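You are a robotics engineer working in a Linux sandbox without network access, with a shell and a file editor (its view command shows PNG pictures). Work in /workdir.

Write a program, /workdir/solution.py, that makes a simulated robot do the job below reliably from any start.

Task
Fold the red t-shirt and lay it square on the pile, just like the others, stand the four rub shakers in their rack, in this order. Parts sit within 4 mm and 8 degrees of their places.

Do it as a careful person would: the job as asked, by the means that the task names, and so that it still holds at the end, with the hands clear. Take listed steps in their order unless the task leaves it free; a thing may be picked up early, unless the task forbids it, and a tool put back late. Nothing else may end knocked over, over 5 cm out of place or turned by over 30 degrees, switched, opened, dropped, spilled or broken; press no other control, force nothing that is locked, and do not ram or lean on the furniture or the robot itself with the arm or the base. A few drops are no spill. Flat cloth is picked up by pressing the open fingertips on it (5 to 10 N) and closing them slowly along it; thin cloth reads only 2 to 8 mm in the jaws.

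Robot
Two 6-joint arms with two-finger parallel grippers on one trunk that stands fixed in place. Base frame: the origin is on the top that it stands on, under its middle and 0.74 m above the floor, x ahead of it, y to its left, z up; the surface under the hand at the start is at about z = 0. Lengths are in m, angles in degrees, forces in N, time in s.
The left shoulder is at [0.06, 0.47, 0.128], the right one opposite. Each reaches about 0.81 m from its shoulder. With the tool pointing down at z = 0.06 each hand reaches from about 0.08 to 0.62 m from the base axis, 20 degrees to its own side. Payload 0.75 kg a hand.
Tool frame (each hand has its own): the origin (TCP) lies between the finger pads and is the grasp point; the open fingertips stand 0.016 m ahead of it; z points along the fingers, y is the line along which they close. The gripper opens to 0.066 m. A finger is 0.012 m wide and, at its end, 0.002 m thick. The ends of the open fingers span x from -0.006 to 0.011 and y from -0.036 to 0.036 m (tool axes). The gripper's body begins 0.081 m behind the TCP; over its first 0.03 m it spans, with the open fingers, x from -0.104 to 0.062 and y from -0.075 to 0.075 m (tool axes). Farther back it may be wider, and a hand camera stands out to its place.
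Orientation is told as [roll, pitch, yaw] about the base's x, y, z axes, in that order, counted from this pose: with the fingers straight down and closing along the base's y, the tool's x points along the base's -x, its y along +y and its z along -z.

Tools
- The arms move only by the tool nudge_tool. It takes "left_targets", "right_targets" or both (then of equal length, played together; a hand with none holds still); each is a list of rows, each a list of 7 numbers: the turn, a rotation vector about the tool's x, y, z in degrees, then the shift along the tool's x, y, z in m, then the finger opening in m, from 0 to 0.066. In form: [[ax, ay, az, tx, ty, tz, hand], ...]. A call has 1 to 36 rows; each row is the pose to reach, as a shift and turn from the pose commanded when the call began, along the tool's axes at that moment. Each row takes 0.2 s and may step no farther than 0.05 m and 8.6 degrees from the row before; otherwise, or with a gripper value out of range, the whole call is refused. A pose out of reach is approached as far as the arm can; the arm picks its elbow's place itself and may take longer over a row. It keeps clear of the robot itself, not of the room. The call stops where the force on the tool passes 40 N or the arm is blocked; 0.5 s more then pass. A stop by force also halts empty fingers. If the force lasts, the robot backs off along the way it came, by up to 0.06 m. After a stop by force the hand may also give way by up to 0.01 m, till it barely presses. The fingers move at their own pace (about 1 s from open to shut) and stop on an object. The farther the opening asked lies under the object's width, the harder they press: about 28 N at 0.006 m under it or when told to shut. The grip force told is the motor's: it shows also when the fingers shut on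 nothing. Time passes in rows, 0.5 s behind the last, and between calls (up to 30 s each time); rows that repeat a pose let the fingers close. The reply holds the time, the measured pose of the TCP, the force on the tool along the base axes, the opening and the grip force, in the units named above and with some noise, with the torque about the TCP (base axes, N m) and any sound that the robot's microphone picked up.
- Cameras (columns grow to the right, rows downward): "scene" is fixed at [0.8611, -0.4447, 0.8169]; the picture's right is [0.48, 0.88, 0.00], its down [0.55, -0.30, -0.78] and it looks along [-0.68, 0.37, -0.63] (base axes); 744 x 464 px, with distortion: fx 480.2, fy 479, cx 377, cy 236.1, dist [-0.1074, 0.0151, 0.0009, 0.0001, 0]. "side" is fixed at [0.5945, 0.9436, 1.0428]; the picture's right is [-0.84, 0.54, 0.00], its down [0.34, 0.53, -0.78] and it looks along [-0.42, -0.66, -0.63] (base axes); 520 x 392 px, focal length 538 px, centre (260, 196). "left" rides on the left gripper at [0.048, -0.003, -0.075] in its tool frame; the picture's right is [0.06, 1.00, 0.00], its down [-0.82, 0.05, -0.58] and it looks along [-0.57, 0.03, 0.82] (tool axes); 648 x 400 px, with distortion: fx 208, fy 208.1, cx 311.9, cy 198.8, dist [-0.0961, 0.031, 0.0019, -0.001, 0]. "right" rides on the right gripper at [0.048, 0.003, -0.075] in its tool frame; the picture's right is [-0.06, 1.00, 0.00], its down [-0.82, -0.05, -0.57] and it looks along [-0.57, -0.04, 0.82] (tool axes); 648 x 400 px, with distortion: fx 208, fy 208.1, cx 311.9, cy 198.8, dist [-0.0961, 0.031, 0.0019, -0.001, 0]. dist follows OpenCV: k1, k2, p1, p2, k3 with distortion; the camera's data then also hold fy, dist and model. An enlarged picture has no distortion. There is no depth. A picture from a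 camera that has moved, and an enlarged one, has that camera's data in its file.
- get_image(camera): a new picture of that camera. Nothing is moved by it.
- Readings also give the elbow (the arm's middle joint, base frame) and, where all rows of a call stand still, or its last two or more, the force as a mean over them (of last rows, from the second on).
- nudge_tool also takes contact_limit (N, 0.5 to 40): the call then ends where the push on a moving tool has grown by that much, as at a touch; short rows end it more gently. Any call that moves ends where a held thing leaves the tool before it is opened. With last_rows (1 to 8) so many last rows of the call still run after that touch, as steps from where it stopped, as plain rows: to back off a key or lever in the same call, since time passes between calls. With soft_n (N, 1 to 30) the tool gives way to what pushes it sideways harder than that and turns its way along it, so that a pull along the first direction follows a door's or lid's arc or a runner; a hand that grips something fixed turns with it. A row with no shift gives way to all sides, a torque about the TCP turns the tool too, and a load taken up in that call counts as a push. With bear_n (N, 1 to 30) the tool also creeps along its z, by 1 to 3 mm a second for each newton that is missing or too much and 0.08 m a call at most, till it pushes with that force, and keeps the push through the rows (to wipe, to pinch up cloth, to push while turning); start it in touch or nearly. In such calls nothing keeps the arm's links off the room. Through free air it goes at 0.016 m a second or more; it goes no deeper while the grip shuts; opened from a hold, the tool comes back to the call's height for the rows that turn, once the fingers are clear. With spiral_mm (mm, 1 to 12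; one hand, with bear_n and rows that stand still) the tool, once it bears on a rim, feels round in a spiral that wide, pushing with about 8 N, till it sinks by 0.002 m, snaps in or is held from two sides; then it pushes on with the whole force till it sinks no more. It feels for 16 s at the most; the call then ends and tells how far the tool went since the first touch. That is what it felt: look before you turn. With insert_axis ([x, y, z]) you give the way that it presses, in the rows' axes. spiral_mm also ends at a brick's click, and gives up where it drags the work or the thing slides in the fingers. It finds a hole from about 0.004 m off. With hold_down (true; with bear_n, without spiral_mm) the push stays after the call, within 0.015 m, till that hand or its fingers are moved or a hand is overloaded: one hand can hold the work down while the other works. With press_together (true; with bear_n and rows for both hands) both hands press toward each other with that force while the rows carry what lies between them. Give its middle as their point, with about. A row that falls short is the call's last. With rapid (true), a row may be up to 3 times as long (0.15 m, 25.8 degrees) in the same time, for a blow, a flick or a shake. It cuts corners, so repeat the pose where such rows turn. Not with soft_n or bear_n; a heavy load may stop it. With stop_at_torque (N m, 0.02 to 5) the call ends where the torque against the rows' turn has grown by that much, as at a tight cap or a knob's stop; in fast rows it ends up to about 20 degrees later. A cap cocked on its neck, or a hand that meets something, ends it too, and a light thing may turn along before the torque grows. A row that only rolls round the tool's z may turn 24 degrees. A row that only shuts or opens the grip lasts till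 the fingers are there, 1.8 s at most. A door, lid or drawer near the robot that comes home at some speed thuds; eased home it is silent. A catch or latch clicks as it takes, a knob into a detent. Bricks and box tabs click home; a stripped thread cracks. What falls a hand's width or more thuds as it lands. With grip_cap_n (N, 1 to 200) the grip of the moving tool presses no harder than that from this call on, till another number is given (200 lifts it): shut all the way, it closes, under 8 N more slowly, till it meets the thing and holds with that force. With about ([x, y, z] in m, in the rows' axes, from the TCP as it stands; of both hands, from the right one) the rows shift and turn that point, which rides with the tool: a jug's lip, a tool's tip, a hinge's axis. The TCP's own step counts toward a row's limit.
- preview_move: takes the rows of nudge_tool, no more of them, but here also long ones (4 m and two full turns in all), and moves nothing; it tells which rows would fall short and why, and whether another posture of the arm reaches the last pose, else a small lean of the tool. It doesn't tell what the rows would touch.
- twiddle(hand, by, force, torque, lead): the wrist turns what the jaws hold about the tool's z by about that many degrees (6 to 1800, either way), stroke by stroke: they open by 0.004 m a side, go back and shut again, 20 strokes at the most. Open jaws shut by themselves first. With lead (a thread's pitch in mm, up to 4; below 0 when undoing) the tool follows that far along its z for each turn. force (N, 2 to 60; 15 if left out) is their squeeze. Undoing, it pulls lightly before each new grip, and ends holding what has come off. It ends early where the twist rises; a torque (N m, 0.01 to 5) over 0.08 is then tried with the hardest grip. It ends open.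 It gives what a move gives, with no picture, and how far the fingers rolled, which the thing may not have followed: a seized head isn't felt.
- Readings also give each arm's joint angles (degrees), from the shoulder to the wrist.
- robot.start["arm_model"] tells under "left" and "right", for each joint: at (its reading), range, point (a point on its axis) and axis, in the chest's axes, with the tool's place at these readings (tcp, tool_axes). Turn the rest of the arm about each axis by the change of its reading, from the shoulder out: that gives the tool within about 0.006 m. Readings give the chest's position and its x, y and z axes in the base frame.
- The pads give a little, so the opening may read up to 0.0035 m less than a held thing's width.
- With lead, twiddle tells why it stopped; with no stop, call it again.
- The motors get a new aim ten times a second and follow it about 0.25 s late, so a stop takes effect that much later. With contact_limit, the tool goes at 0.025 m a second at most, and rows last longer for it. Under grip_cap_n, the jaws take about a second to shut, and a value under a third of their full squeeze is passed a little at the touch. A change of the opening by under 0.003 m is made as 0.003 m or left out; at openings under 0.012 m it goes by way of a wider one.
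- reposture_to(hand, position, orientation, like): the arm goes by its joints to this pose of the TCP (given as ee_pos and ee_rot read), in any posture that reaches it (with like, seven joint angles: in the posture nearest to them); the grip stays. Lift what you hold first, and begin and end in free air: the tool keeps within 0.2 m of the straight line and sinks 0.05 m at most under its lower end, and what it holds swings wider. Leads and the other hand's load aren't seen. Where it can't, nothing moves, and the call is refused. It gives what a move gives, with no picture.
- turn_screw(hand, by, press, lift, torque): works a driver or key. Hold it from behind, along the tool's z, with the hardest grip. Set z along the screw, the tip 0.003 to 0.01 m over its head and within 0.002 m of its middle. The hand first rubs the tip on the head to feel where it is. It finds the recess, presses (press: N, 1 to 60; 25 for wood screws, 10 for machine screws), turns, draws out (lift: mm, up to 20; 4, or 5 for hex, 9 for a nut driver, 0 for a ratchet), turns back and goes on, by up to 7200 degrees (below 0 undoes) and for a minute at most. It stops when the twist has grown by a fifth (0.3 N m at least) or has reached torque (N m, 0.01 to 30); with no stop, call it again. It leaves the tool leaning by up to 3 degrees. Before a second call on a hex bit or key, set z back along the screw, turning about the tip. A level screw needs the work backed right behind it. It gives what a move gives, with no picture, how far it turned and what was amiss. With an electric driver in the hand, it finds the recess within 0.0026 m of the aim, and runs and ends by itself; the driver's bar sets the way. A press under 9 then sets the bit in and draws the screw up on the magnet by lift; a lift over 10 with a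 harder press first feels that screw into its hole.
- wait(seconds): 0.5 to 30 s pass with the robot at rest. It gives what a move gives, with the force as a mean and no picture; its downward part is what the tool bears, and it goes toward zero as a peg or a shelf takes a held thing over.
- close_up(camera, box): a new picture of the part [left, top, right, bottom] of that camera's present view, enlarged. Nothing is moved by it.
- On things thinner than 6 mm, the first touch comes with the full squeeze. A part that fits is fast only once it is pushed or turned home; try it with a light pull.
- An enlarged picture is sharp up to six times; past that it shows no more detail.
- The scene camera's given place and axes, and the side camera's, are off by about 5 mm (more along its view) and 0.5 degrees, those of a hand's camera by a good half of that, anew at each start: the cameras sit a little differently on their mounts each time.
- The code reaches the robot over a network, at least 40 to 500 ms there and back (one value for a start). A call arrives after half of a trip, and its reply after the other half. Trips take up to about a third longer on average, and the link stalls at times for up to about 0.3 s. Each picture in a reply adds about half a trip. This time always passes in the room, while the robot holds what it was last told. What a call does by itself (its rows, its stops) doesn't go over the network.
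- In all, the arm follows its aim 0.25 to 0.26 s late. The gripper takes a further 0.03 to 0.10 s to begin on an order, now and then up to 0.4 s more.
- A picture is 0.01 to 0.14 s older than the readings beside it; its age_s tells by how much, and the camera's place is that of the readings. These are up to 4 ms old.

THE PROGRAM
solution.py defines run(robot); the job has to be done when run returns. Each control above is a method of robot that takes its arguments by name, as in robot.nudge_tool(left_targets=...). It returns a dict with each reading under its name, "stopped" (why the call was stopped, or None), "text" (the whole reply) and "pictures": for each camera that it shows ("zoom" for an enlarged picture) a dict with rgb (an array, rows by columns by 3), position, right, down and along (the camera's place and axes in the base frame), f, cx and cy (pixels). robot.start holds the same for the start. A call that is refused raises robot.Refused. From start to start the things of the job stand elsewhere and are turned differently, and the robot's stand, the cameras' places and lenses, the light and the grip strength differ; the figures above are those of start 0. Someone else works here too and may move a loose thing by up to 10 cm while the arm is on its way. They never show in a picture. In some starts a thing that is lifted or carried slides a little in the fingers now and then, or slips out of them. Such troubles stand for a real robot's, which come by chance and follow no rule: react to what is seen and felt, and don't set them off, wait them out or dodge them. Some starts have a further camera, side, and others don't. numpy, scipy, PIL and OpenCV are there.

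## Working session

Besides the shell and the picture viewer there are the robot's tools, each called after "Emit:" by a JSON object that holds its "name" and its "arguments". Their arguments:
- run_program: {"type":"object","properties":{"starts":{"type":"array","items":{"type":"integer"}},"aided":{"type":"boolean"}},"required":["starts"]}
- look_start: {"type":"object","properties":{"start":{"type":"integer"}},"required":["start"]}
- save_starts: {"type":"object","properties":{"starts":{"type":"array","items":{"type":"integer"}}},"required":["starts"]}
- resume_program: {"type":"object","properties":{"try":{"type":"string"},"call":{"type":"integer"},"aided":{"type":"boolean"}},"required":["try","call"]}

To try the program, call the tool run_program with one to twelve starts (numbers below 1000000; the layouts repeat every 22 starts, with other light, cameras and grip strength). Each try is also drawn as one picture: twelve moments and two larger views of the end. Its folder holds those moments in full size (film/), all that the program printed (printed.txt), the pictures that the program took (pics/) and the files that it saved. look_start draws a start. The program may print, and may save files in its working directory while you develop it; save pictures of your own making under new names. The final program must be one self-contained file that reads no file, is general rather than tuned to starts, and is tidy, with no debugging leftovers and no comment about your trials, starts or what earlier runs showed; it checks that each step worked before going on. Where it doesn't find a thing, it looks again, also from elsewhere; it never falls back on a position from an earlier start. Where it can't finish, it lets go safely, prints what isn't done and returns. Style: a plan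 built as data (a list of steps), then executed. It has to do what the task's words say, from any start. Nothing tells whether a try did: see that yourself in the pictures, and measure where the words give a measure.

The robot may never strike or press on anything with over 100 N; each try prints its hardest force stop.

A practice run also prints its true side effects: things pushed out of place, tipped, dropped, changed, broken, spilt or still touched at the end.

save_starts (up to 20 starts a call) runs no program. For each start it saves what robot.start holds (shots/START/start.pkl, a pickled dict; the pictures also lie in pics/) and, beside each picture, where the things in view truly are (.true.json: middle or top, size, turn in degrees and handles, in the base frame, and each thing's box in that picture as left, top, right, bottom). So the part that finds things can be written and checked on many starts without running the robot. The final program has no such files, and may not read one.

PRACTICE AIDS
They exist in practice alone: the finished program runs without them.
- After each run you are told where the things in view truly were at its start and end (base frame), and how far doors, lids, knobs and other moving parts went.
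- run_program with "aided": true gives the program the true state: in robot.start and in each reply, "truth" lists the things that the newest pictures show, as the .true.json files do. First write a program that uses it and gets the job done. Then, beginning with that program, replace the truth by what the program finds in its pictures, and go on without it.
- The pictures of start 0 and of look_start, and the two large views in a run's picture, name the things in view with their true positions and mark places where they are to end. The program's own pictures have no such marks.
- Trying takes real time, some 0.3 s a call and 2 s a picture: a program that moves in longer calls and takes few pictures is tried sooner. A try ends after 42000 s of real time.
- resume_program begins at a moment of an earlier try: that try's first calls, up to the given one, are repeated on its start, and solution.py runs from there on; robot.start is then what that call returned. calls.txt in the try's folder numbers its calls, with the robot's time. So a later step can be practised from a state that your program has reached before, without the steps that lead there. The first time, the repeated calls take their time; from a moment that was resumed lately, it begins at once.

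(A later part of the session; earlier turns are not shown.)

```bash
cd /workdir/dev; ls; wc -l a_geom.py b_arm.py c_view.py d_cal.py e_cloth.py f_find.py g_shake.py h_shirt.py i_plan.py; cat mk
```

```text
D.py
L.py
a_geom.py
b_arm.py
c_view.py
cal.py
cs.py
d_cal.py
des.py
e1.py
e2.py
e3.py
e_cloth.py
ed.py
f_find.py
fake.py
fit.pkl
fr.py
g_shake.py
h_shirt.py
i_plan.py
lay.py
lib0.py
mk
mkr
mm.py
ms.py
old
ov.py
reg.py
reg2.py
reg3.py
sag.py
sh.py
sheet.py
t1.py
t10.py
t11.py
t12.py
t13.py
t14.py
t15.py
t16.py
t17.py
t18.py
t19.py
t2.py
t20.py
t21.py
t3.py
t4.py
t5.py
t6.py
t7.py
t8.py
t9.py
u.py
x1.py
x2.py
x3.py
x4.py
x5.py
x6.py
x7.py
x8.py
x9.py
x_dev.py
zs.py
  114 a_geom.py
  305 b_arm.py
  116 c_view.py
  128 d_cal.py
  117 e_cloth.py
  135 f_find.py
  350 g_shake.py
  296 h_shirt.py
   61 i_plan.py
 1622 total
#!/bin/bash
cd /workdir/dev; cat "$@" > ../solution.py; date
```

```bash
cd /workdir/dev; cat a_geom.py b_arm.py
```

```text
"""Fold the t-shirt onto the pile, then stand the four rub shakers in their rack.

Lengths are in metres and angles in degrees, except joint angles, which are in
radians. A pose is a 4x4 matrix in the base frame. A "true" pose is a reading
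corrected by the arm's error model, which is fitted from pictures at the outset.
"""
from dataclasses import dataclass
from functools import partial
from typing import Callable

import cv2
import numpy as np
from scipy.spatial.transform import Rotation

X, Y, Z = np.eye(3)
HANDS = ("left", "right")
SIDE = {"left": 1, "right": -1}
FINGERS_DOWN = np.diag([-1.0, 1.0, -1.0])
FINGERTIP = 0.016          # the fingertips stand this far ahead of the TCP
WIDE_OPEN = 0.066
TRAVEL_HEIGHT = 0.17       # an empty hand clears everything on the table


class Mishap(Exception):
    """Something is not as expected; a fresh look and another try may put it right."""


# ---------------------------------------------------------------- geometry

def unit(vector):
    return np.asarray(vector, float) / (np.linalg.norm(vector) + 1e-12)


def turn(axis, degrees):
    return Rotation.from_rotvec(np.asarray(axis, float) * np.radians(degrees)).as_matrix()


def turn_between(first, second):
    """Rotation vector, in the first pose's axes, that leads to the second pose."""
    return Rotation.from_matrix(first[:3, :3].T @ second[:3, :3]).as_rotvec(degrees=True)


def heading(degrees):
    return turn(Z, degrees) @ X


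def bearing(vector):
    return float(np.degrees(np.arctan2(vector[1], vector[0])))


def gap(first, second):
    """Distance of two points as seen from above."""
    return float(np.linalg.norm(first[:2] - second[:2]))


def wrap(degrees):
    return (degrees + 180.0) % 360.0 - 180.0


def at_height(point, height):
    return np.array([point[0], point[1], height])


def pose(position, rotation):
    matrix = np.eye(4)
    matrix[:3, :3], matrix[:3, 3] = rotation, position
    return matrix


def shifted(matrix, shift):
    return pose(matrix[:3, 3] + shift, matrix[:3, :3])


def blend(first, second, share):
    rotation = first[:3, :3] @ turn(turn_between(first, second), share)
    return pose(first[:3, 3] + share * (second[:3, 3] - first[:3, 3]), rotation)


def pointing_down(yaw, lean=0.0, toward=0.0):
    """Tool rotation with the fingers leaning from straight down toward a bearing."""
    return turn(heading(toward - 90.0), lean) @ turn(Z, yaw) @ FINGERS_DOWN


def tip_pose(tip, rotation):
    return pose(tip - FINGERTIP * rotation[:, 2], rotation)


def tip_of(matrix):
    return matrix[:3, 3] + FINGERTIP * matrix[:3, 2]


@dataclass
class Frame:
    """A place and direction on the table: u runs along the bearing, v to its left."""
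    origin: np.ndarray
    yaw: float

    def point(self, u, v, z=0.0):
        return at_height(self.origin, z) + turn(Z, self.yaw) @ [u, v, 0.0]

    def local(self, points):
        return (np.asarray(points)[..., :2] - self.origin[:2]) @ turn(Z, self.yaw)[:2, :2]

    def world(self, points, z=0.0):
        flat = np.asarray(points) @ turn(Z, self.yaw)[:2, :2].T + self.origin[:2]
        return np.concatenate([flat, np.full(flat.shape[:-1] + (1,), z)], -1)

    def toward(self, other, share):
        return Frame(self.origin + share * (other.origin - self.origin), self.yaw + share * (other.yaw - self.yaw))

    def is_near(self, other, distance, degrees):
        return gap(self.origin, other.origin) < distance and abs(wrap(self.yaw - other.yaw)) < degrees


# ---------------------------------------------------------------- one arm

class Arm:
    """Kinematics of one arm, with its sag, its friction and the error of its readings.

    The joints are: swing about the vertical, dip of the upper arm, bend of the
    elbow, roll of the forearm, pitch of the wrist and spin of the tool.
    """

    AXES = (Z, Y, Y, X, Y, X)
    TOOL = np.array([[0.0, 0.0, 1.0], [0.0, 1.0, 0.0], [-1.0, 0.0, 0.0]])
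    CLEAR_SIGHT = unit([-0.11, 0.0, 0.99])                    # middle of what the fingers don't hide
    LOWEST = np.radians([-150, -175, 22, -100, 12, -168])
    HIGHEST = np.radians([150, -11, 162, 100, 120, 168])
    SAG = np.radians([0, 0.085, 0.16, 0.9, 0.3, 0])           # per N m of gravity
    FRICTION = np.radians([0.23, 0.42, 0.48, 0.1, 0.1, 0.3])
    # Spread of: joint offsets, flex under gravity, camera shift, camera turn.
    ERROR_SPREAD = np.r_[np.radians([1.5, 1.5, 1.5, 3.5, 2.5, 2.5, 0.1, 0.15, 0.6, 0.5]),
                         [0.0022] * 3, np.radians([0.25] * 3)]

    def __init__(self, model, chest):
        points = np.array(model["point"])
        self.shoulder = points[1] + chest
        self.upper = np.linalg.norm(points[3] - points[1])
        self.fore = np.linalg.norm(points[5] - points[3])
        self.hand = np.linalg.norm(np.array(model["tcp"]) - points[5])
        self.error = np.zeros(len(self.ERROR_SPREAD))
        self.mount = None            # told pose of the hand camera in the tool's frame
        self.read = None             # last reading of the TCP
        self.sent = None             # pose that the motors were last told, in readings' terms
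        self.aim = None              # true pose that the arm was last sent to
        self.lag = np.zeros(6)       # side of its friction band that each joint is on
        self.grip = WIDE_OPEN

    def chain(self, joints):
        """Point and axis of each joint, and the pose of the TCP."""
        place, rotation, points, axes = self.shoulder, np.eye(3), [], []
        for axis, angle, link in zip(self.AXES, joints, (0, self.upper, self.fore, 0, 0, self.hand)):
            points.append(place)
            axes.append(rotation @ axis)
            rotation = rotation @ cv2.Rodrigues(axis * angle)[0]
            place = place + link * rotation[:, 0]
        return np.array(points), np.array(axes), pose(place, rotation @ self.TOOL)

    def joints(self, target):
        """Joint angles, elbow up, for a pose; the arm is stretched if it is too far."""
        wrist = target[:3, 3] - self.hand * target[:3, 2] - self.shoulder
        span = np.linalg.norm(wrist)
        cosine = (span ** 2 - self.upper ** 2 - self.fore ** 2) / (2 * self.upper * self.fore)
        bend = np.arccos(np.clip(cosine, -1, 1))
        swing = np.arctan2(wrist[1], wrist[0])
        dip = -np.arcsin(wrist[2] / span) - np.arctan2(self.fore * np.sin(bend),
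                                                        self.upper + self.fore * np.cos(bend))
        forearm = turn(Z, np.degrees(swing)) @ turn(Y, np.degrees(dip + bend))
        rest = forearm.T @ target[:3, :3] @ self.TOOL.T
        return np.array([swing, dip, bend, np.arctan2(rest[1, 0], -rest[2, 0]),
                         np.arccos(np.clip(rest[0, 0], -1, 1)), np.arctan2(rest[0, 1], rest[0, 2])])

    def gravity(self, joints):
        """Rough torque of the arm's weight about each joint."""
        points, axes, tool = self.chain(joints)
        weights = ((7.8, (points[1] + points[2]) / 2, 1), (6.9, (points[2] + points[4]) / 2, 2),
                   (2.0, points[4], 4), (6.9, (tool @ [-0.015, 0, -0.11, 1])[:3], 5))
        torque = np.zeros(6)
        for weight, centre, last in weights:
            lever = centre - points[:last + 1]
            torque[:last + 1] += weight * (lever[:, 0] * axes[:last + 1, 1] - lever[:, 1] * axes[:last + 1, 0])
        return torque

    def misreading(self, joints, error=None):
        error = self.error if error is None else error
        return error[:6] + np.r_[0, error[6:10], 0] * self.gravity(joints)

    def true_pose(self, read=None, error=None):
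        joints = self.joints(self.read if read is None else read)
        return self.chain(joints + self.misreading(joints, error))[2]

    def true_camera(self, told, error=None):
        """True pose of the hand camera, given the pose that came with its picture."""
        error = self.error if error is None else error
        mount = pose(self.mount[:3, 3] + error[10:13], cv2.Rodrigues(error[13:])[0] @ self.mount[:3, :3])
        return self.true_pose(told @ np.linalg.inv(self.mount), error) @ mount

    def motor_joints(self, target):
        """Joint angles that the motors must be told to bring the TCP to a true pose."""
        joints = self.joints(target)
        return joints - self.misreading(joints) - self.SAG * self.gravity(joints)

    def reaches(self, target):
        true, told = self.joints(target), self.motor_joints(target)
        return bool(true[2] > self.LOWEST[2] and (told > self.LOWEST).all() and (told < self.HIGHEST).all())

    def outward(self, point):
        return bearing(point - self.shoulder)

    def distance(self, point):
        return gap(point, self.shoulder)

    def upright(self, tip, rotation):
        """Fingertip pose, leaning outward no more than it takes to be within reach."""
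        for lean in np.arange(0.0, 50.0, 1.0):
            target = tip_pose(tip, turn(heading(self.outward(tip) - 90.0), lean) @ rotation)
            if self.reaches(target):
                return target
        raise Mishap(f"the place {np.round(tip, 2)} is out of reach")

    def level_jaws(self, tip, rotation):
        """Fingertip pose within reach, leaning only about the line along which the fingers close."""
        way = np.sign(np.cross(rotation[:, 1], rotation[:, 2]) @ heading(self.outward(tip)))
        for lean in np.arange(0.0, 50.0, 1.0):
            target = tip_pose(tip, rotation @ turn(Y, way * lean))
            if self.reaches(target) and self.reaches(shifted(target, 0.02 * Z)):
                return target
        raise Mishap(f"the place {np.round(tip, 2)} is out of reach")

    def viewpoint(self, target, distance, rotation):
        """Pose from which the hand camera sees a point past the fingers, leaning as reach demands."""
        for lean in np.arange(0.0, 60.0, 2.0):
            leaning = turn(heading(self.outward(target) - 90.0), lean) @ rotation
            place = pose(target - leaning @ (distance * self.CLEAR_SIGHT + self.mount[:3, 3]), leaning)
            if self.reaches(place):
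                return place
        raise Mishap(f"the place {np.round(target, 2)} cannot be looked at")


# ---------------------------------------------------------------- the robot

class Rig:
    """The robot's controls, in true base-frame poses."""

    ROWS_PER_CALL = 36
    ROW_TURN = 7.0

    def __init__(self, robot):
        self.robot = robot
        start = robot.start
        self.arms = {hand: Arm(start["arm_model"][hand], np.array(start["chest position"]))
                     for hand in HANDS}
        self.fixed_cameras = [name for name in start["pictures"] if name not in HANDS]
        self.note(start)
        for hand, arm in self.arms.items():
            arm.mount = np.linalg.inv(arm.read) @ View(start["pictures"][hand]).told
            self.resume_from_reading(hand)

    def note(self, reply):
        self.reply = reply
        for hand, arm in self.arms.items():
            rotation = Rotation.from_euler("xyz", reply[hand + "_ee_rot"], degrees=True).as_matrix()
            arm.read = pose(reply[hand + "_ee_pos"], rotation @ FINGERS_DOWN)

    def opening(self, hand):
        return self.reply[hand + "_gripper_width"]

    def where(self, hand):
        return self.arms[hand].true_pose()

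    def nearer_hand(self, point):
        return min(HANDS, key=lambda hand: self.arms[hand].distance(point))

    def look(self, camera):
        picture = self.robot.get_image(camera=camera)["pictures"][camera]
        return View(picture, self.arms.get(camera))

    def play(self, rows, **options):
        """Play rows of (true pose, opening) for each hand; False if the robot stopped early."""
        orders = {hand: self._orders(self.arms[hand], rows[hand]) for hand in rows}
        total = len(next(iter(rows.values())))
        done = 0
        while done < total:
            count = min(self._rows_that_fit(self.arms[hand], orders[hand][done:]) for hand in rows)
            targets = {hand + "_targets": [self._row(self.arms[hand], *order)
                                           for order in orders[hand][done:done + count]] for hand in rows}
            try:
                self.note(self.robot.nudge_tool(**targets, **options))
            except self.robot.Refused as refusal:
                raise Mishap(f"a move was refused: {refusal}") from refusal
            done += count
            fell_short = any("out of reach" in key for key in self.reply)
            for hand in rows:
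                arm = self.arms[hand]
                (arm.sent, arm.grip), arm.aim = orders[hand][done - 1], rows[hand][done - 1][0]
                if self.reply["stopped"] or fell_short:
                    self.resume_from_reading(hand)
            if self.reply["stopped"] or fell_short:
                return False
        return True

    @staticmethod
    def _orders(arm, rows):
        """Motor poses for rows of true poses, each joint led by its friction."""
        orders, before = [], arm.motor_joints(arm.aim)
        for target, grip in rows:
            joints = arm.motor_joints(target)
            arm.lag = np.clip(arm.lag + (joints - before) / np.radians(0.15), -1, 1)
            orders.append((arm.chain(joints + arm.lag * arm.FRICTION)[2], grip))
            before = joints
        return orders

    def _rows_that_fit(self, arm, orders):
        for count, (target, _) in enumerate(orders[:self.ROWS_PER_CALL]):
            if np.linalg.norm(turn_between(arm.sent, target)) > 160:
                return count
        return min(len(orders), self.ROWS_PER_CALL)

    @staticmethod
    def _row(arm, target, grip):
        shift = arm.sent[:3, :3].T @ (target[:3, 3] - arm.sent[:3, 3])
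        return [*turn_between(arm.sent, target).tolist(), *shift.tolist(), float(grip)]

    def resume_from_reading(self, hand):
        """Take the arm's reading as its aim, after the robot has changed the aim by itself."""
        arm = self.arms[hand]
        arm.aim = arm.true_pose()
        arm.sent = arm.chain(arm.motor_joints(arm.aim) + arm.lag * arm.FRICTION)[2]

    def rows(self, start, waypoints, step):
        """Rows for each hand along straight lines through waypoints of (pose, opening)."""
        rows = {hand: [] for hand in waypoints}
        before = dict(start)
        for leg in zip(*waypoints.values()):
            after = dict(zip(waypoints, leg))
            count = max(max(np.linalg.norm(after[hand][0][:3, 3] - before[hand][0][:3, 3]) / step,
                            np.linalg.norm(turn_between(before[hand][0], after[hand][0])) / self.ROW_TURN, 1)
                        for hand in rows)
            for share in np.linspace(0, 1, int(np.ceil(count)) + 1)[1:]:
                for hand in rows:
                    (first, was), (second, grip) = before[hand], after[hand]
                    rows[hand].append((blend(first, second, share), was + share * (grip - was)))
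            before = after
        return rows

    def follow(self, paths, step=0.03, grip=None, **options):
        """Move hands together along straight lines through their lists of poses."""
        for hand in paths:
            self.resume_from_reading(hand)
        start = {hand: (self.arms[hand].aim, self.arms[hand].grip) for hand in paths}
        waypoints = {hand: [(target, self.arms[hand].grip if grip is None else grip) for target in path]
                     for hand, path in paths.items()}
        return self.play(self.rows(start, waypoints, step), **options)

    def set_grip(self, hands, openings, **options):
        """Keep the hands still while their fingers go through a list of openings."""
        return self.play({hand: [(self.arms[hand].aim, grip) for grip in openings] for hand in hands}, **options)

    def settle(self, targets, tolerance=0.002, tries=3):
        """Correct what friction has left between the hands and their target poses."""
        for _ in range(tries):
            off = {hand: [target] for hand, target in targets.items()
                   if np.linalg.norm(self.where(hand)[:3, 3] - target[:3, 3]) > tolerance
                   or np.linalg.norm(turn_between(self.where(hand), target)) > 1.2}
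            if not off:
                return
            self.follow(off, step=0.01)

    def travel(self, targets, height=TRAVEL_HEIGHT, grip=None):
        """Rise to a clear height, swing over by the joints and come down to the target poses."""
        paths = {}
        for hand, target in targets.items():
            arm = self.arms[hand]
            first, last = (self._raised(arm, end, height) for end in (arm.true_pose(), target))
            over = np.linspace(arm.joints(first), arm.joints(last), 25)
            paths[hand] = [arm.true_pose()] + [arm.chain(joints)[2] for joints in over] + [target]
        paths = {hand: self.even_steps(path) for hand, path in paths.items()}
        longest = max(map(len, paths.values()))
        paths = {hand: path + path[-1:] * (longest - len(path)) for hand, path in paths.items()}
        if not self.follow(paths, step=0.04, grip=grip) and any(
                np.linalg.norm((self.where(hand) - target)[:3, 3]) > 0.02 for hand, target in targets.items()):
            raise Mishap(f"a move was cut short: {self.reply['stopped'] or 'out of reach'}")

    def rest(self, *hands):
        """Take hands up and back, each in front of its own shoulder."""
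        places = {hand: pose(at_height(self.arms[hand].shoulder + 0.25 * X, 0.3), FINGERS_DOWN) for hand in hands}
        away = {hand: place for hand, place in places.items() if not np.allclose(self.arms[hand].aim, place)}
        if away:
            self.travel(away, grip=WIDE_OPEN)

    def make_room_for(self, hand):
        self.rest(*(other for other in HANDS if other != hand))

    def let_go(self):
        """Set down whatever a hand still holds, open both and take them away."""
        for hand, arm in self.arms.items():
            if arm.grip == 0 and self.opening(hand) > 0.02:
                here = self.where(hand)
                self.follow({hand: [shifted(here, (0.02 - here[2, 3]) * Z)]}, step=0.004, contact_limit=7)
            if arm.grip == 0:
                self.resume_from_reading(hand)
                self.set_grip([hand], [WIDE_OPEN])
        self.rest(*HANDS)

    @staticmethod
    def _raised(arm, start, height):
        tip = tip_of(start)
        return start if tip[2] >= height else arm.upright(at_height(tip, height), start[:3, :3])

    def even_steps(self, path):
        """The same path, in as few poses as the limits of a row allow."""
        effort = np.cumsum([0] + [max(np.linalg.norm(b[:3, 3] - a[:3, 3]) / 0.036,
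                                      np.linalg.norm(turn_between(a, b)) / (self.ROW_TURN - 0.3), 1e-6)
                                  for a, b in zip(path, path[1:])])
        marks = np.interp(np.linspace(0, effort[-1], int(effort[-1]) + 2)[1:], effort, np.arange(len(path)))
        legs = np.minimum(marks.astype(int), len(path) - 2)
        return [blend(path[leg], path[leg + 1], mark - leg) for leg, mark in zip(legs, marks)]
```

```bash
cd /workdir/dev; cat c_view.py d_cal.py e_cloth.py
```

```text
# ---------------------------------------------------------------- pictures

OUT_OF_SIGHT = -1000.0     # pixel coordinate of a point that a camera does not face


class View:
    """One picture with its camera, and its colours measured against the table's."""

    def __init__(self, picture, arm=None):
        self.arm = arm
        self.rgb = np.asarray(picture["rgb"])
        axes = np.array([picture["right"], picture["down"], picture["along"]], float).T
        self.told = pose(picture["position"], Rotation.from_matrix(axes).as_matrix())
        self.focal = np.array([picture["f"], picture.get("fy") or picture["f"]], float)
        self.centre = np.array([picture["cx"], picture["cy"]], float) - 0.5
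        self.lens = np.array(picture.get("dist") if picture.get("dist") is not None else np.zeros(5), float)
        self.pose = arm.true_camera(self.told) if arm else self.told
        self.colour = cv2.GaussianBlur(self.rgb.astype(np.float32), (0, 0), 0.8) + 2
        relative = np.log(self.colour / self._table_colour())
        self.light = relative[..., 1]
        self.redness = relative[..., 0] - relative[..., 1]
        self.blueness = relative[..., 2] - relative[..., 1]
        self.warmth = np.exp(self.light) * (np.exp(self.redness) - 0.75 * np.exp(self.blueness))
        self.kinds = np.stack([self.orange(), self.black(), self.table(), self.red()], -1).astype(np.float32)

    def _table_colour(self):
        """The commonest bright, pale colour where the camera looks at the table's plane."""
        grid = np.stack(np.meshgrid(np.arange(-0.1, 0.5, 0.008), np.arange(-0.7, 0.7, 0.008), [0.0]), -1)
        seen = self.sample(self.colour, grid[:, :, 0]).reshape(-1, 3)
        seen = seen[np.isfinite(seen[:, 0])]
        for pixels in (seen, self.colour.reshape(-1, 3)[::17]):
            pale = pixels[(pixels[:, 0] < 1.28 * pixels[:, 1]) & (pixels[:, 1] > 75)]
            if len(pale) > 30:
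                return np.median(pale[pale[:, 1] >= np.percentile(pale[:, 1], 35)], 0)
        return np.array([165.0, 153.0, 132.0], np.float32)

    def project(self, points):
        """Pixels of base-frame points."""
        local = (np.asarray(points) - self.pose[:3, 3]) @ self.pose[:3, :3]
        x, y = np.moveaxis(local[..., :2] / np.maximum(local[..., 2:], 1e-4), -1, 0)
        k1, k2, p1, p2, k3 = self.lens
        square = np.minimum(x * x + y * y, 5.0)
        radial = 1 + square * (k1 + square * (k2 + square * k3))
        bent = np.stack([x * radial + 2 * p1 * x * y + p2 * (square + 2 * x * x),
                         y * radial + 2 * p2 * x * y + p1 * (square + 2 * y * y)], -1)
        return np.where((square < 5.0)[..., None], bent * self.focal + self.centre, OUT_OF_SIGHT)

    def rays(self, pixels):
        """Directions, in the camera's axes and of depth 1, through pixels."""
        bent = (np.asarray(pixels, float) - self.centre) / self.focal
        k1, k2, p1, p2, k3 = self.lens
        x, y = bent.T
        for _ in range(12):
            square = x * x + y * y
            radial = 1 + square * (k1 + square * (k2 + square * k3))
            x, y = ((bent[:, 0] - 2 * p1 * x * y - p2 * (square + 2 * x * x)) / radial,
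                    (bent[:, 1] - 2 * p2 * x * y - p1 * (square + 2 * y * y)) / radial)
        return np.stack([x, y, np.ones(len(x))], -1)

    def on_plane(self, rays, height):
        """Where rays meet a level plane, and at what depth."""
        directions = rays @ self.pose[:3, :3].T
        depth = (height - self.pose[2, 3]) / np.minimum(directions[:, 2], -0.02)
        return self.pose[:3, 3] + directions * depth[:, None], depth

    def sample(self, image, points):
        """Values of an image at a two-dimensional array of points; NaN out of sight."""
        pixels = self.project(points).astype(np.float32)
        return cv2.remap(np.asarray(image, np.float32), pixels[..., 0], pixels[..., 1], cv2.INTER_LINEAR,
                         borderMode=cv2.BORDER_CONSTANT, borderValue=(np.nan,) * 4)

    def red(self):
        return (self.redness > 0.33) & (self.blueness > -0.13) & (self.colour[..., 0] > 35)

    def cloth(self):
        return self.red() | self.yellow()

    def brown(self):
        return (self.redness > 0.12) & (self.blueness < -0.05 - 0.13 * self.redness) & (self.light < -0.35)

    def orange(self):
        return self.brown() & (self.redness > 0.31)

    def yellow(self):
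        return (self.redness > 0.05) & (self.blueness < -0.45) & (self.light > -0.3)

    def dark(self):
        return (self.redness < 0.14) & (self.light < np.where(self.blueness > 0.07, -0.3, -0.6))

    def black(self):
        """Dark by its own colour, unlike wood in deep shade."""
        return self.dark() & (self.warmth < 0.09)

    def table(self):
        return (abs(self.redness) < 0.14) & (self.blueness > -0.15) & (self.light > -0.55) & ~self.dark()

    def outline(self, inside, contrast, outside):
        """Sub-pixel points where one region borders on another; the contrast is high inside."""
        inside = cv2.morphologyEx(inside.astype(np.uint8), cv2.MORPH_OPEN, np.ones((3, 3)))
        contours = [c[::2, 0] for c in cv2.findContours(inside, cv2.RETR_LIST, cv2.CHAIN_APPROX_NONE)[0]
                    if len(c) > 40]
        if not contours:
            return np.zeros((0, 2))
        points = np.vstack(contours)
        slope = np.gradient(cv2.GaussianBlur(inside.astype(np.float32), (0, 0), 1.5))
        normals = -np.stack([slope[axis][points[:, 1], points[:, 0]] for axis in (1, 0)], -1)
        normals /= np.linalg.norm(normals, axis=1, keepdims=True) + 1e-9
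        across = (points[:, None] + np.arange(-4, 4.1, 0.5)[:, None] * normals[:, None]).astype(np.float32)
        profile, within, beyond = (cv2.remap(image.astype(np.float32), across[..., 0], across[..., 1], cv2.INTER_LINEAR)
                                   for image in (contrast, inside, outside))
        drop = profile[:, :1] - profile[:, -1:]
        edge = 0.5 * np.clip((profile - profile[:, -1:]) / np.maximum(drop, 1e-3), 0, 1).sum(1) - 3.65
        good = (within[:, 0] > 0.9) & (beyond[:, -1] > 0.9) & (drop[:, 0] > 8)
        return (points + edge[:, None] * normals)[good]


# ---------------------------------------------------------------- the flat shirt, and calibration on it

# Half of the garment's pattern: u runs from the back of the neck to the hem, v across.
HALF_PATTERN = np.array([
    (-0.0015, 0.0), (-0.0025, 0.0147), (-0.0047, 0.0263), (-0.0083, 0.0377), (-0.0142, 0.0464),
    (-0.0149, 0.0513), (-0.0049, 0.0619), (0.0204, 0.1221), (0.0315, 0.1486), (0.0527, 0.189),
    (0.0842, 0.2408), (0.1695, 0.1868), (0.152, 0.1505), (0.3861, 0.1497)])
PATTERN = np.vstack([HALF_PATTERN, (HALF_PATTERN * [1, -1])[:0:-1]])
CLOTH_HEIGHT = 0.003


def to_outline(points, corners):
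    """Signed distance of points from a polygon (positive outside), and its normals there."""
    sides = np.roll(corners, -1, 0) - corners
    normals = np.stack([-sides[:, 1], sides[:, 0]], -1) / np.linalg.norm(sides, axis=1, keepdims=True)
    offsets = points[:, None] - corners
    offsets = offsets - np.clip((offsets * sides).sum(2) / (sides ** 2).sum(1), 0, 1)[..., None] * sides
    outward = (offsets * normals).sum(2)
    nearest = (np.linalg.norm(offsets, axis=2) - 1e-6 * abs(outward)).argmin(1)
    each = np.arange(len(points))
    return np.linalg.norm(offsets[each, nearest], axis=1) * np.sign(outward[each, nearest]), normals[nearest]


def rectangle(length, width):
    return np.array([(-1, -1), (-1, 1), (1, 1), (1, -1)]) * [length / 2, width / 2]


def spot(views, colour, corners, height, wanted=lambda points: 1.0, yaw=0.0):
    """Rough frame of a flat thing, by laying its outline over what has its colour; or None."""
    cell = 0.008
    xs, ys = np.arange(-0.1, 0.7, cell), np.arange(-0.7, 0.7, cell)
    grid = np.stack(np.meshgrid(xs, ys, [height], indexing="ij"), -1)[:, :, 0]
    weights = np.array([0.4 if view.arm else 1.0 for view in views])
    votes = sum(np.nan_to_num(view.sample(1.0 * colour(view) - view.table(), grid)) * weight
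                for view, weight in zip(views, weights / min(weights.sum(), 1)))
    votes = (np.clip(votes, -1, 1) * wanted(grid)).astype(np.float32)
    span = np.arange(-40, 41) * cell
    around = np.stack(np.meshgrid(span, span, indexing="ij"), -1)
    middle = (corners.min(0) + corners.max(0)) / 2
    best = (0.0, None)
    for angle in yaw + np.arange(-45.0, 46.0, 3.0):
        distance = to_outline(Frame(np.zeros(3), angle).local(around).reshape(-1, 2) + middle, corners)[0]
        stencil = np.where(distance < 0, 1.0, np.where(distance < 0.04, -1.0, 0.0)).reshape(around.shape[:2])
        match = cv2.filter2D(votes, -1, stencil.astype(np.float32), borderType=cv2.BORDER_CONSTANT)
        row, column = np.unravel_index(match.argmax(), match.shape)
        if match[row, column] / abs(stencil).sum() > best[0]:
            origin = Frame(grid[row, column], angle).point(*-middle)
            best = (match[row, column] / abs(stencil).sum(), Frame(origin, angle))
    return best[1] if best[0] > 0.3 else None


def cloth_rays(view, seeds, hidden=()):
    """Rays through the points where the piece of cloth that covers some seed points borders on the table.
    The part of the picture that the hidden points span is left out."""
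    cloth = cv2.morphologyEx(view.cloth().astype(np.uint8), cv2.MORPH_OPEN, np.ones((3, 3)))
    span = view.project(np.reshape(hidden, (-1, 3))).astype(np.int32)
    span = span[span[:, 0] > OUT_OF_SIGHT]
    if len(span):
        cv2.fillConvexPoly(cloth, cv2.convexHull(span), 0)
    pieces = [contour for contour in cv2.findContours(cloth, cv2.RETR_EXTERNAL, cv2.CHAIN_APPROX_SIMPLE)[0]
              if any(cv2.pointPolygonTest(contour, pixel, False) > 0 for pixel in view.project(seeds).tolist())]
    piece = cv2.drawContours(np.zeros_like(cloth), pieces, -1, 1, cv2.FILLED)
    return view.rays(view.outline(piece, view.colour[..., 0] - view.colour[..., 1], view.table()))


def outline_misfit(view, rays, shirt):
    """Pixel distances of rays from the shirt's pattern, with their slopes in the camera's
    shift and turn and in the shirt's shift and turn."""
    points, depth = view.on_plane(rays, CLOTH_HEIGHT)
    distance, normals = to_outline(shirt.local(points), PATTERN)
    normals = normals @ turn(Z, shirt.yaw)[:2, :2].T
    sight = points - view.pose[:3, 3]
    planes = np.c_[normals, -(sight[:, :2] * normals).sum(1) / sight[:, 2]]
    scale = view.focal[0] / depth / np.linalg.norm((planes @ view.pose[:3, :3])[:, :2], axis=1)
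    lever = points - shirt.origin
    by_shirt = -np.c_[normals, lever[:, 0] * normals[:, 1] - lever[:, 1] * normals[:, 0]]
    misfit = (distance - 0.0012 * abs(planes[:, 2])) * scale
    return misfit, np.c_[planes, np.cross(sight, planes)] * scale[:, None], by_shirt * scale[:, None]


def camera_slopes(view):
    """How a hand camera shifts and turns with each term of its arm's error."""
    slopes = []
    for nudge in np.eye(len(view.arm.error)) * 1e-4:
        moved = view.arm.true_camera(view.told, view.arm.error + nudge)
        spin = Rotation.from_matrix(moved[:3, :3] @ view.pose[:3, :3].T).as_rotvec()
        slopes.append(np.r_[moved[:3, 3] - view.pose[:3, 3], spin] / 1e-4)
    return np.array(slopes).T


def calibrate(arms, views, shirt):
    """Fit both arms' errors and the shirt's frame to the shirt's outline in hand-camera views.

    Returns the frame and, for each arm, the share of outline points that fit.
    """
    size = len(Arm.ERROR_SPREAD)
    prior = np.diag(1 / np.r_[np.tile(Arm.ERROR_SPREAD, len(arms)), 0.05, 0.05, 0.2] ** 2)
    wobble = np.diag(1 / np.r_[[0.0006] * 3, [np.radians(0.12)] * 3] ** 2)
    sightings = []
    for view in views:
        rays = cloth_rays(view, shirt.world(PATTERN * 0.7 + [0.05, 0]))
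        points, depth = view.on_plane(rays, CLOTH_HEIGHT)
        near = (to_outline(shirt.local(points), PATTERN)[0] < 0.03 + 0.15 * depth) & (depth < 0.75)
        sightings.append((view, rays[near], arms.index(view.arm), camera_slopes(view)))
    for reach in (25, 18, 12, 9, 6, 4, 3, 2, 1.5, 1, 1, 1):
        normal = prior.copy()
        pull = prior @ np.r_[np.concatenate([arm.error for arm in arms]), 0, 0, 0]
        fitting = [[] for _ in arms]
        for view, rays, index, slopes in sightings:
            misfit, by_camera, by_shirt = outline_misfit(view, rays, shirt)
            fitting[index].extend(abs(misfit) < 2.5)
            jacobian = np.zeros((len(rays), len(prior)))
            jacobian[:, index * size:(index + 1) * size], jacobian[:, -3:] = by_camera @ slopes, by_shirt
            weight = 0.1 / reach ** 2 / (1 + (misfit / reach) ** 2) ** 2
            # Each view may be off by a little play of its own, which is eliminated here.
            coupling = jacobian.T @ (by_camera * weight[:, None])
            own = coupling @ np.linalg.inv(by_camera.T @ (by_camera * weight[:, None]) + wobble)
            normal += jacobian.T @ (jacobian * weight[:, None]) - own @ coupling.T
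            pull += jacobian.T @ (weight * misfit) - own @ by_camera.T @ (weight * misfit)
        change = -np.linalg.solve(normal, pull)
        for index, arm in enumerate(arms):
            arm.error = arm.error + change[index * size:(index + 1) * size]
        shirt = Frame(shirt.origin + [change[-3], change[-2], 0], shirt.yaw + np.degrees(change[-1]))
        for view in views:
            view.pose = view.arm.true_camera(view.told)
    return shirt, [float(np.mean(fits)) if len(fits) > 200 else 0.0 for fits in fitting]


# ---------------------------------------------------------------- handling cloth

def look_from_both_sides(rig, frame, u, v, distance, yaw, lean, toward):
    """A picture from each hand, each from its own side of a frame; the right one's place is mirrored."""
    rig.travel({hand: rig.arms[hand].viewpoint(
        frame.point(u, side * v), distance, pointing_down(frame.yaw + side * yaw, lean, frame.yaw + side * toward))
        for hand, side in SIDE.items()}, grip=WIDE_OPEN)
    return [rig.look(hand) for hand in HANDS]


def cloth_outline(views, middle, height, hidden=()):
    """Points of a level plane where the piece of cloth round a frame's origin borders on the table."""
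    points = []
    for view in views:
        rays = cloth_rays(view, middle.world(rectangle(0.09, 0.09), height), hidden)
        seen, depth = view.on_plane(rays, height)
        points.append(seen[depth < 0.7, :2])
    if sum(map(len, points)) < 60:
        raise Mishap("the cloth is not where it was")
    return np.vstack(points)


def track(frame, points, corners, trusted):
    """Move a frame so that the trusted part of a polygon in it meets the outline points."""
    for reach in (0.03, 0.02, 0.012, 0.008, 0.005, 0.003, 0.002, 0.002):
        local = frame.local(points)
        local = local[trusted(local)]
        distance, normals = to_outline(local, corners)
        slopes = np.c_[normals, local[:, 0] * normals[:, 1] - local[:, 1] * normals[:, 0]]
        weighted = slopes / (1 + (distance[:, None] / reach) ** 2) ** 2
        u, v, yaw = np.linalg.solve(weighted.T @ slopes + np.diag([0.5, 0.5, 0.02]), weighted.T @ distance)
        frame = Frame(frame.point(u, v), frame.yaw + np.degrees(yaw))
    return frame


def edge(points, axis, near, band, reach=0.05):
    """Where an outline that runs across an axis lies on it, within a band of the other axis."""
    chosen = (abs(points[:, axis] - near) < reach) & (points[:, 1 - axis] > band[0]) & (points[:, 1 - axis] < band[1])
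    return float(np.median(points[chosen, axis])) if chosen.sum() > 2 else near


def flame_in(views, frame, height):
    """Where in a frame the flame of a shirt's print shows; None if it doesn't."""
    grid = np.stack(np.meshgrid(*[np.arange(-0.1, 0.1, 0.003)] * 2), -1)
    seen = sum(np.nan_to_num(view.sample(view.yellow(), frame.world(grid, height))) for view in views) > 0.5
    return grid[seen].mean(0) if seen.sum() > 30 else None


def approach_cloth(rig, targets, opening):
    """Bring hands over cloth, and make sure that nobody has moved any of it meanwhile."""
    before = rig.look("scene")
    rig.travel(targets, grip=opening)
    after = rig.look("scene")
    changed = (before.red() & after.table()) | (before.table() & after.red())
    if cv2.erode(changed.astype(np.uint8), np.ones((3, 3))).sum() > 0.03 * before.red().sum() + 20:
        raise Mishap("the shirt or the pile has been moved")


def holds_cloth(rig, hand):
    return rig.opening(hand) > 0.0008


def pinch(rig, targets, opening, inward):
    """Press the open fingertips on the cloth and close them. A hand that gets none tries again farther in."""
    for _ in range(3):
        hands = list(targets)
        above = {hand: shifted(target, 0.012 * Z) for hand, target in targets.items()}
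        approach_cloth(rig, above, opening)
        rig.settle(above)
        rig.follow({hand: [target] for hand, target in targets.items()}, step=0.006)
        bearing_down = dict(bear_n=7, insert_axis=(-targets[hands[0]][2, :3]).tolist())
        rig.set_grip(hands, [opening] * 4, **bearing_down)
        rig.set_grip(hands, [opening * 0.66, opening * 0.33, 0], **bearing_down)
        rig.follow({hand: [shifted(rig.where(hand), 0.018 * Z)] for hand in hands}, step=0.01)
        targets = {hand: shifted(targets[hand], 0.007 * unit(inward[hand]))
                   for hand in hands if not holds_cloth(rig, hand)}
        if not targets:
            return
        opening += 0.005
    raise Mishap("the fingers get no hold of the cloth")


def carry_cloth(rig, paths, onward):
    """Take pinched cloth along paths and let go. If a hand loses it, it is laid back where it came from."""
    paths = {hand: [rig.where(hand), *path] for hand, path in paths.items()}
    rig.follow({hand: path[1:] for hand, path in paths.items()}, step=0.018)
    hand, path = next(iter(paths.items()))
    reached = int(np.argmin([np.linalg.norm((rig.where(hand) - place)[:3, 3]) for place in path]))
    if reached == len(path) - 1 and all(holds_cloth(rig, hand) for hand in paths):
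        release_cloth(rig, {hand: path[-1] for hand, path in paths.items()}, onward)
        return
    rig.follow({hand: path[max(reached - 1, 0)::-1] for hand, path in paths.items()}, step=0.018)
    release_cloth(rig, {hand: path[0] for hand, path in paths.items()}, -onward)
    raise Mishap("the cloth has slipped from the fingers")


def release_cloth(rig, places, onward):
    """Open the fingers and draw them off the cloth."""
    rig.set_grip(list(places), [0.03])
    rig.follow({hand: [rig.arms[hand].upright(tip_of(place) + 0.015 * onward + rise * Z, place[:3, :3])
                       for rise in (0.0, 0.06)] for hand, place in places.items()}, step=0.02)


def steer(rig, hand, frames, height, press):
    """Press the open fingertips on the middle of a flat thing and slide it through a list of frames."""
    arm = rig.arms[hand]
    spins = [frame.yaw - arm.outward(frame.origin) for frame in frames]
    offset = (max(spins) + min(spins)) / 2
    path = [arm.upright(frame.point(0, 0, height), pointing_down(frame.yaw - offset)) for frame in frames]
    rig.make_room_for(hand)
    approach_cloth(rig, {hand: shifted(path[0], 0.03 * Z)}, WIDE_OPEN)
    rig.follow({hand: [shifted(path[0], 0.006 * Z)]}, step=0.01)
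    bearing_down = dict(bear_n=press, insert_axis=(-arm.read[2, :3]).tolist())
    rig.set_grip([hand], [WIDE_OPEN] * 3, **bearing_down)
    rise = tip_of(rig.where(hand))[2] - height
    rig.follow({hand: [shifted(place, rise * Z) for place in path[1:]]}, step=0.012, **bearing_down)
    rig.follow({hand: [shifted(rig.where(hand), 0.05 * Z)]})
```

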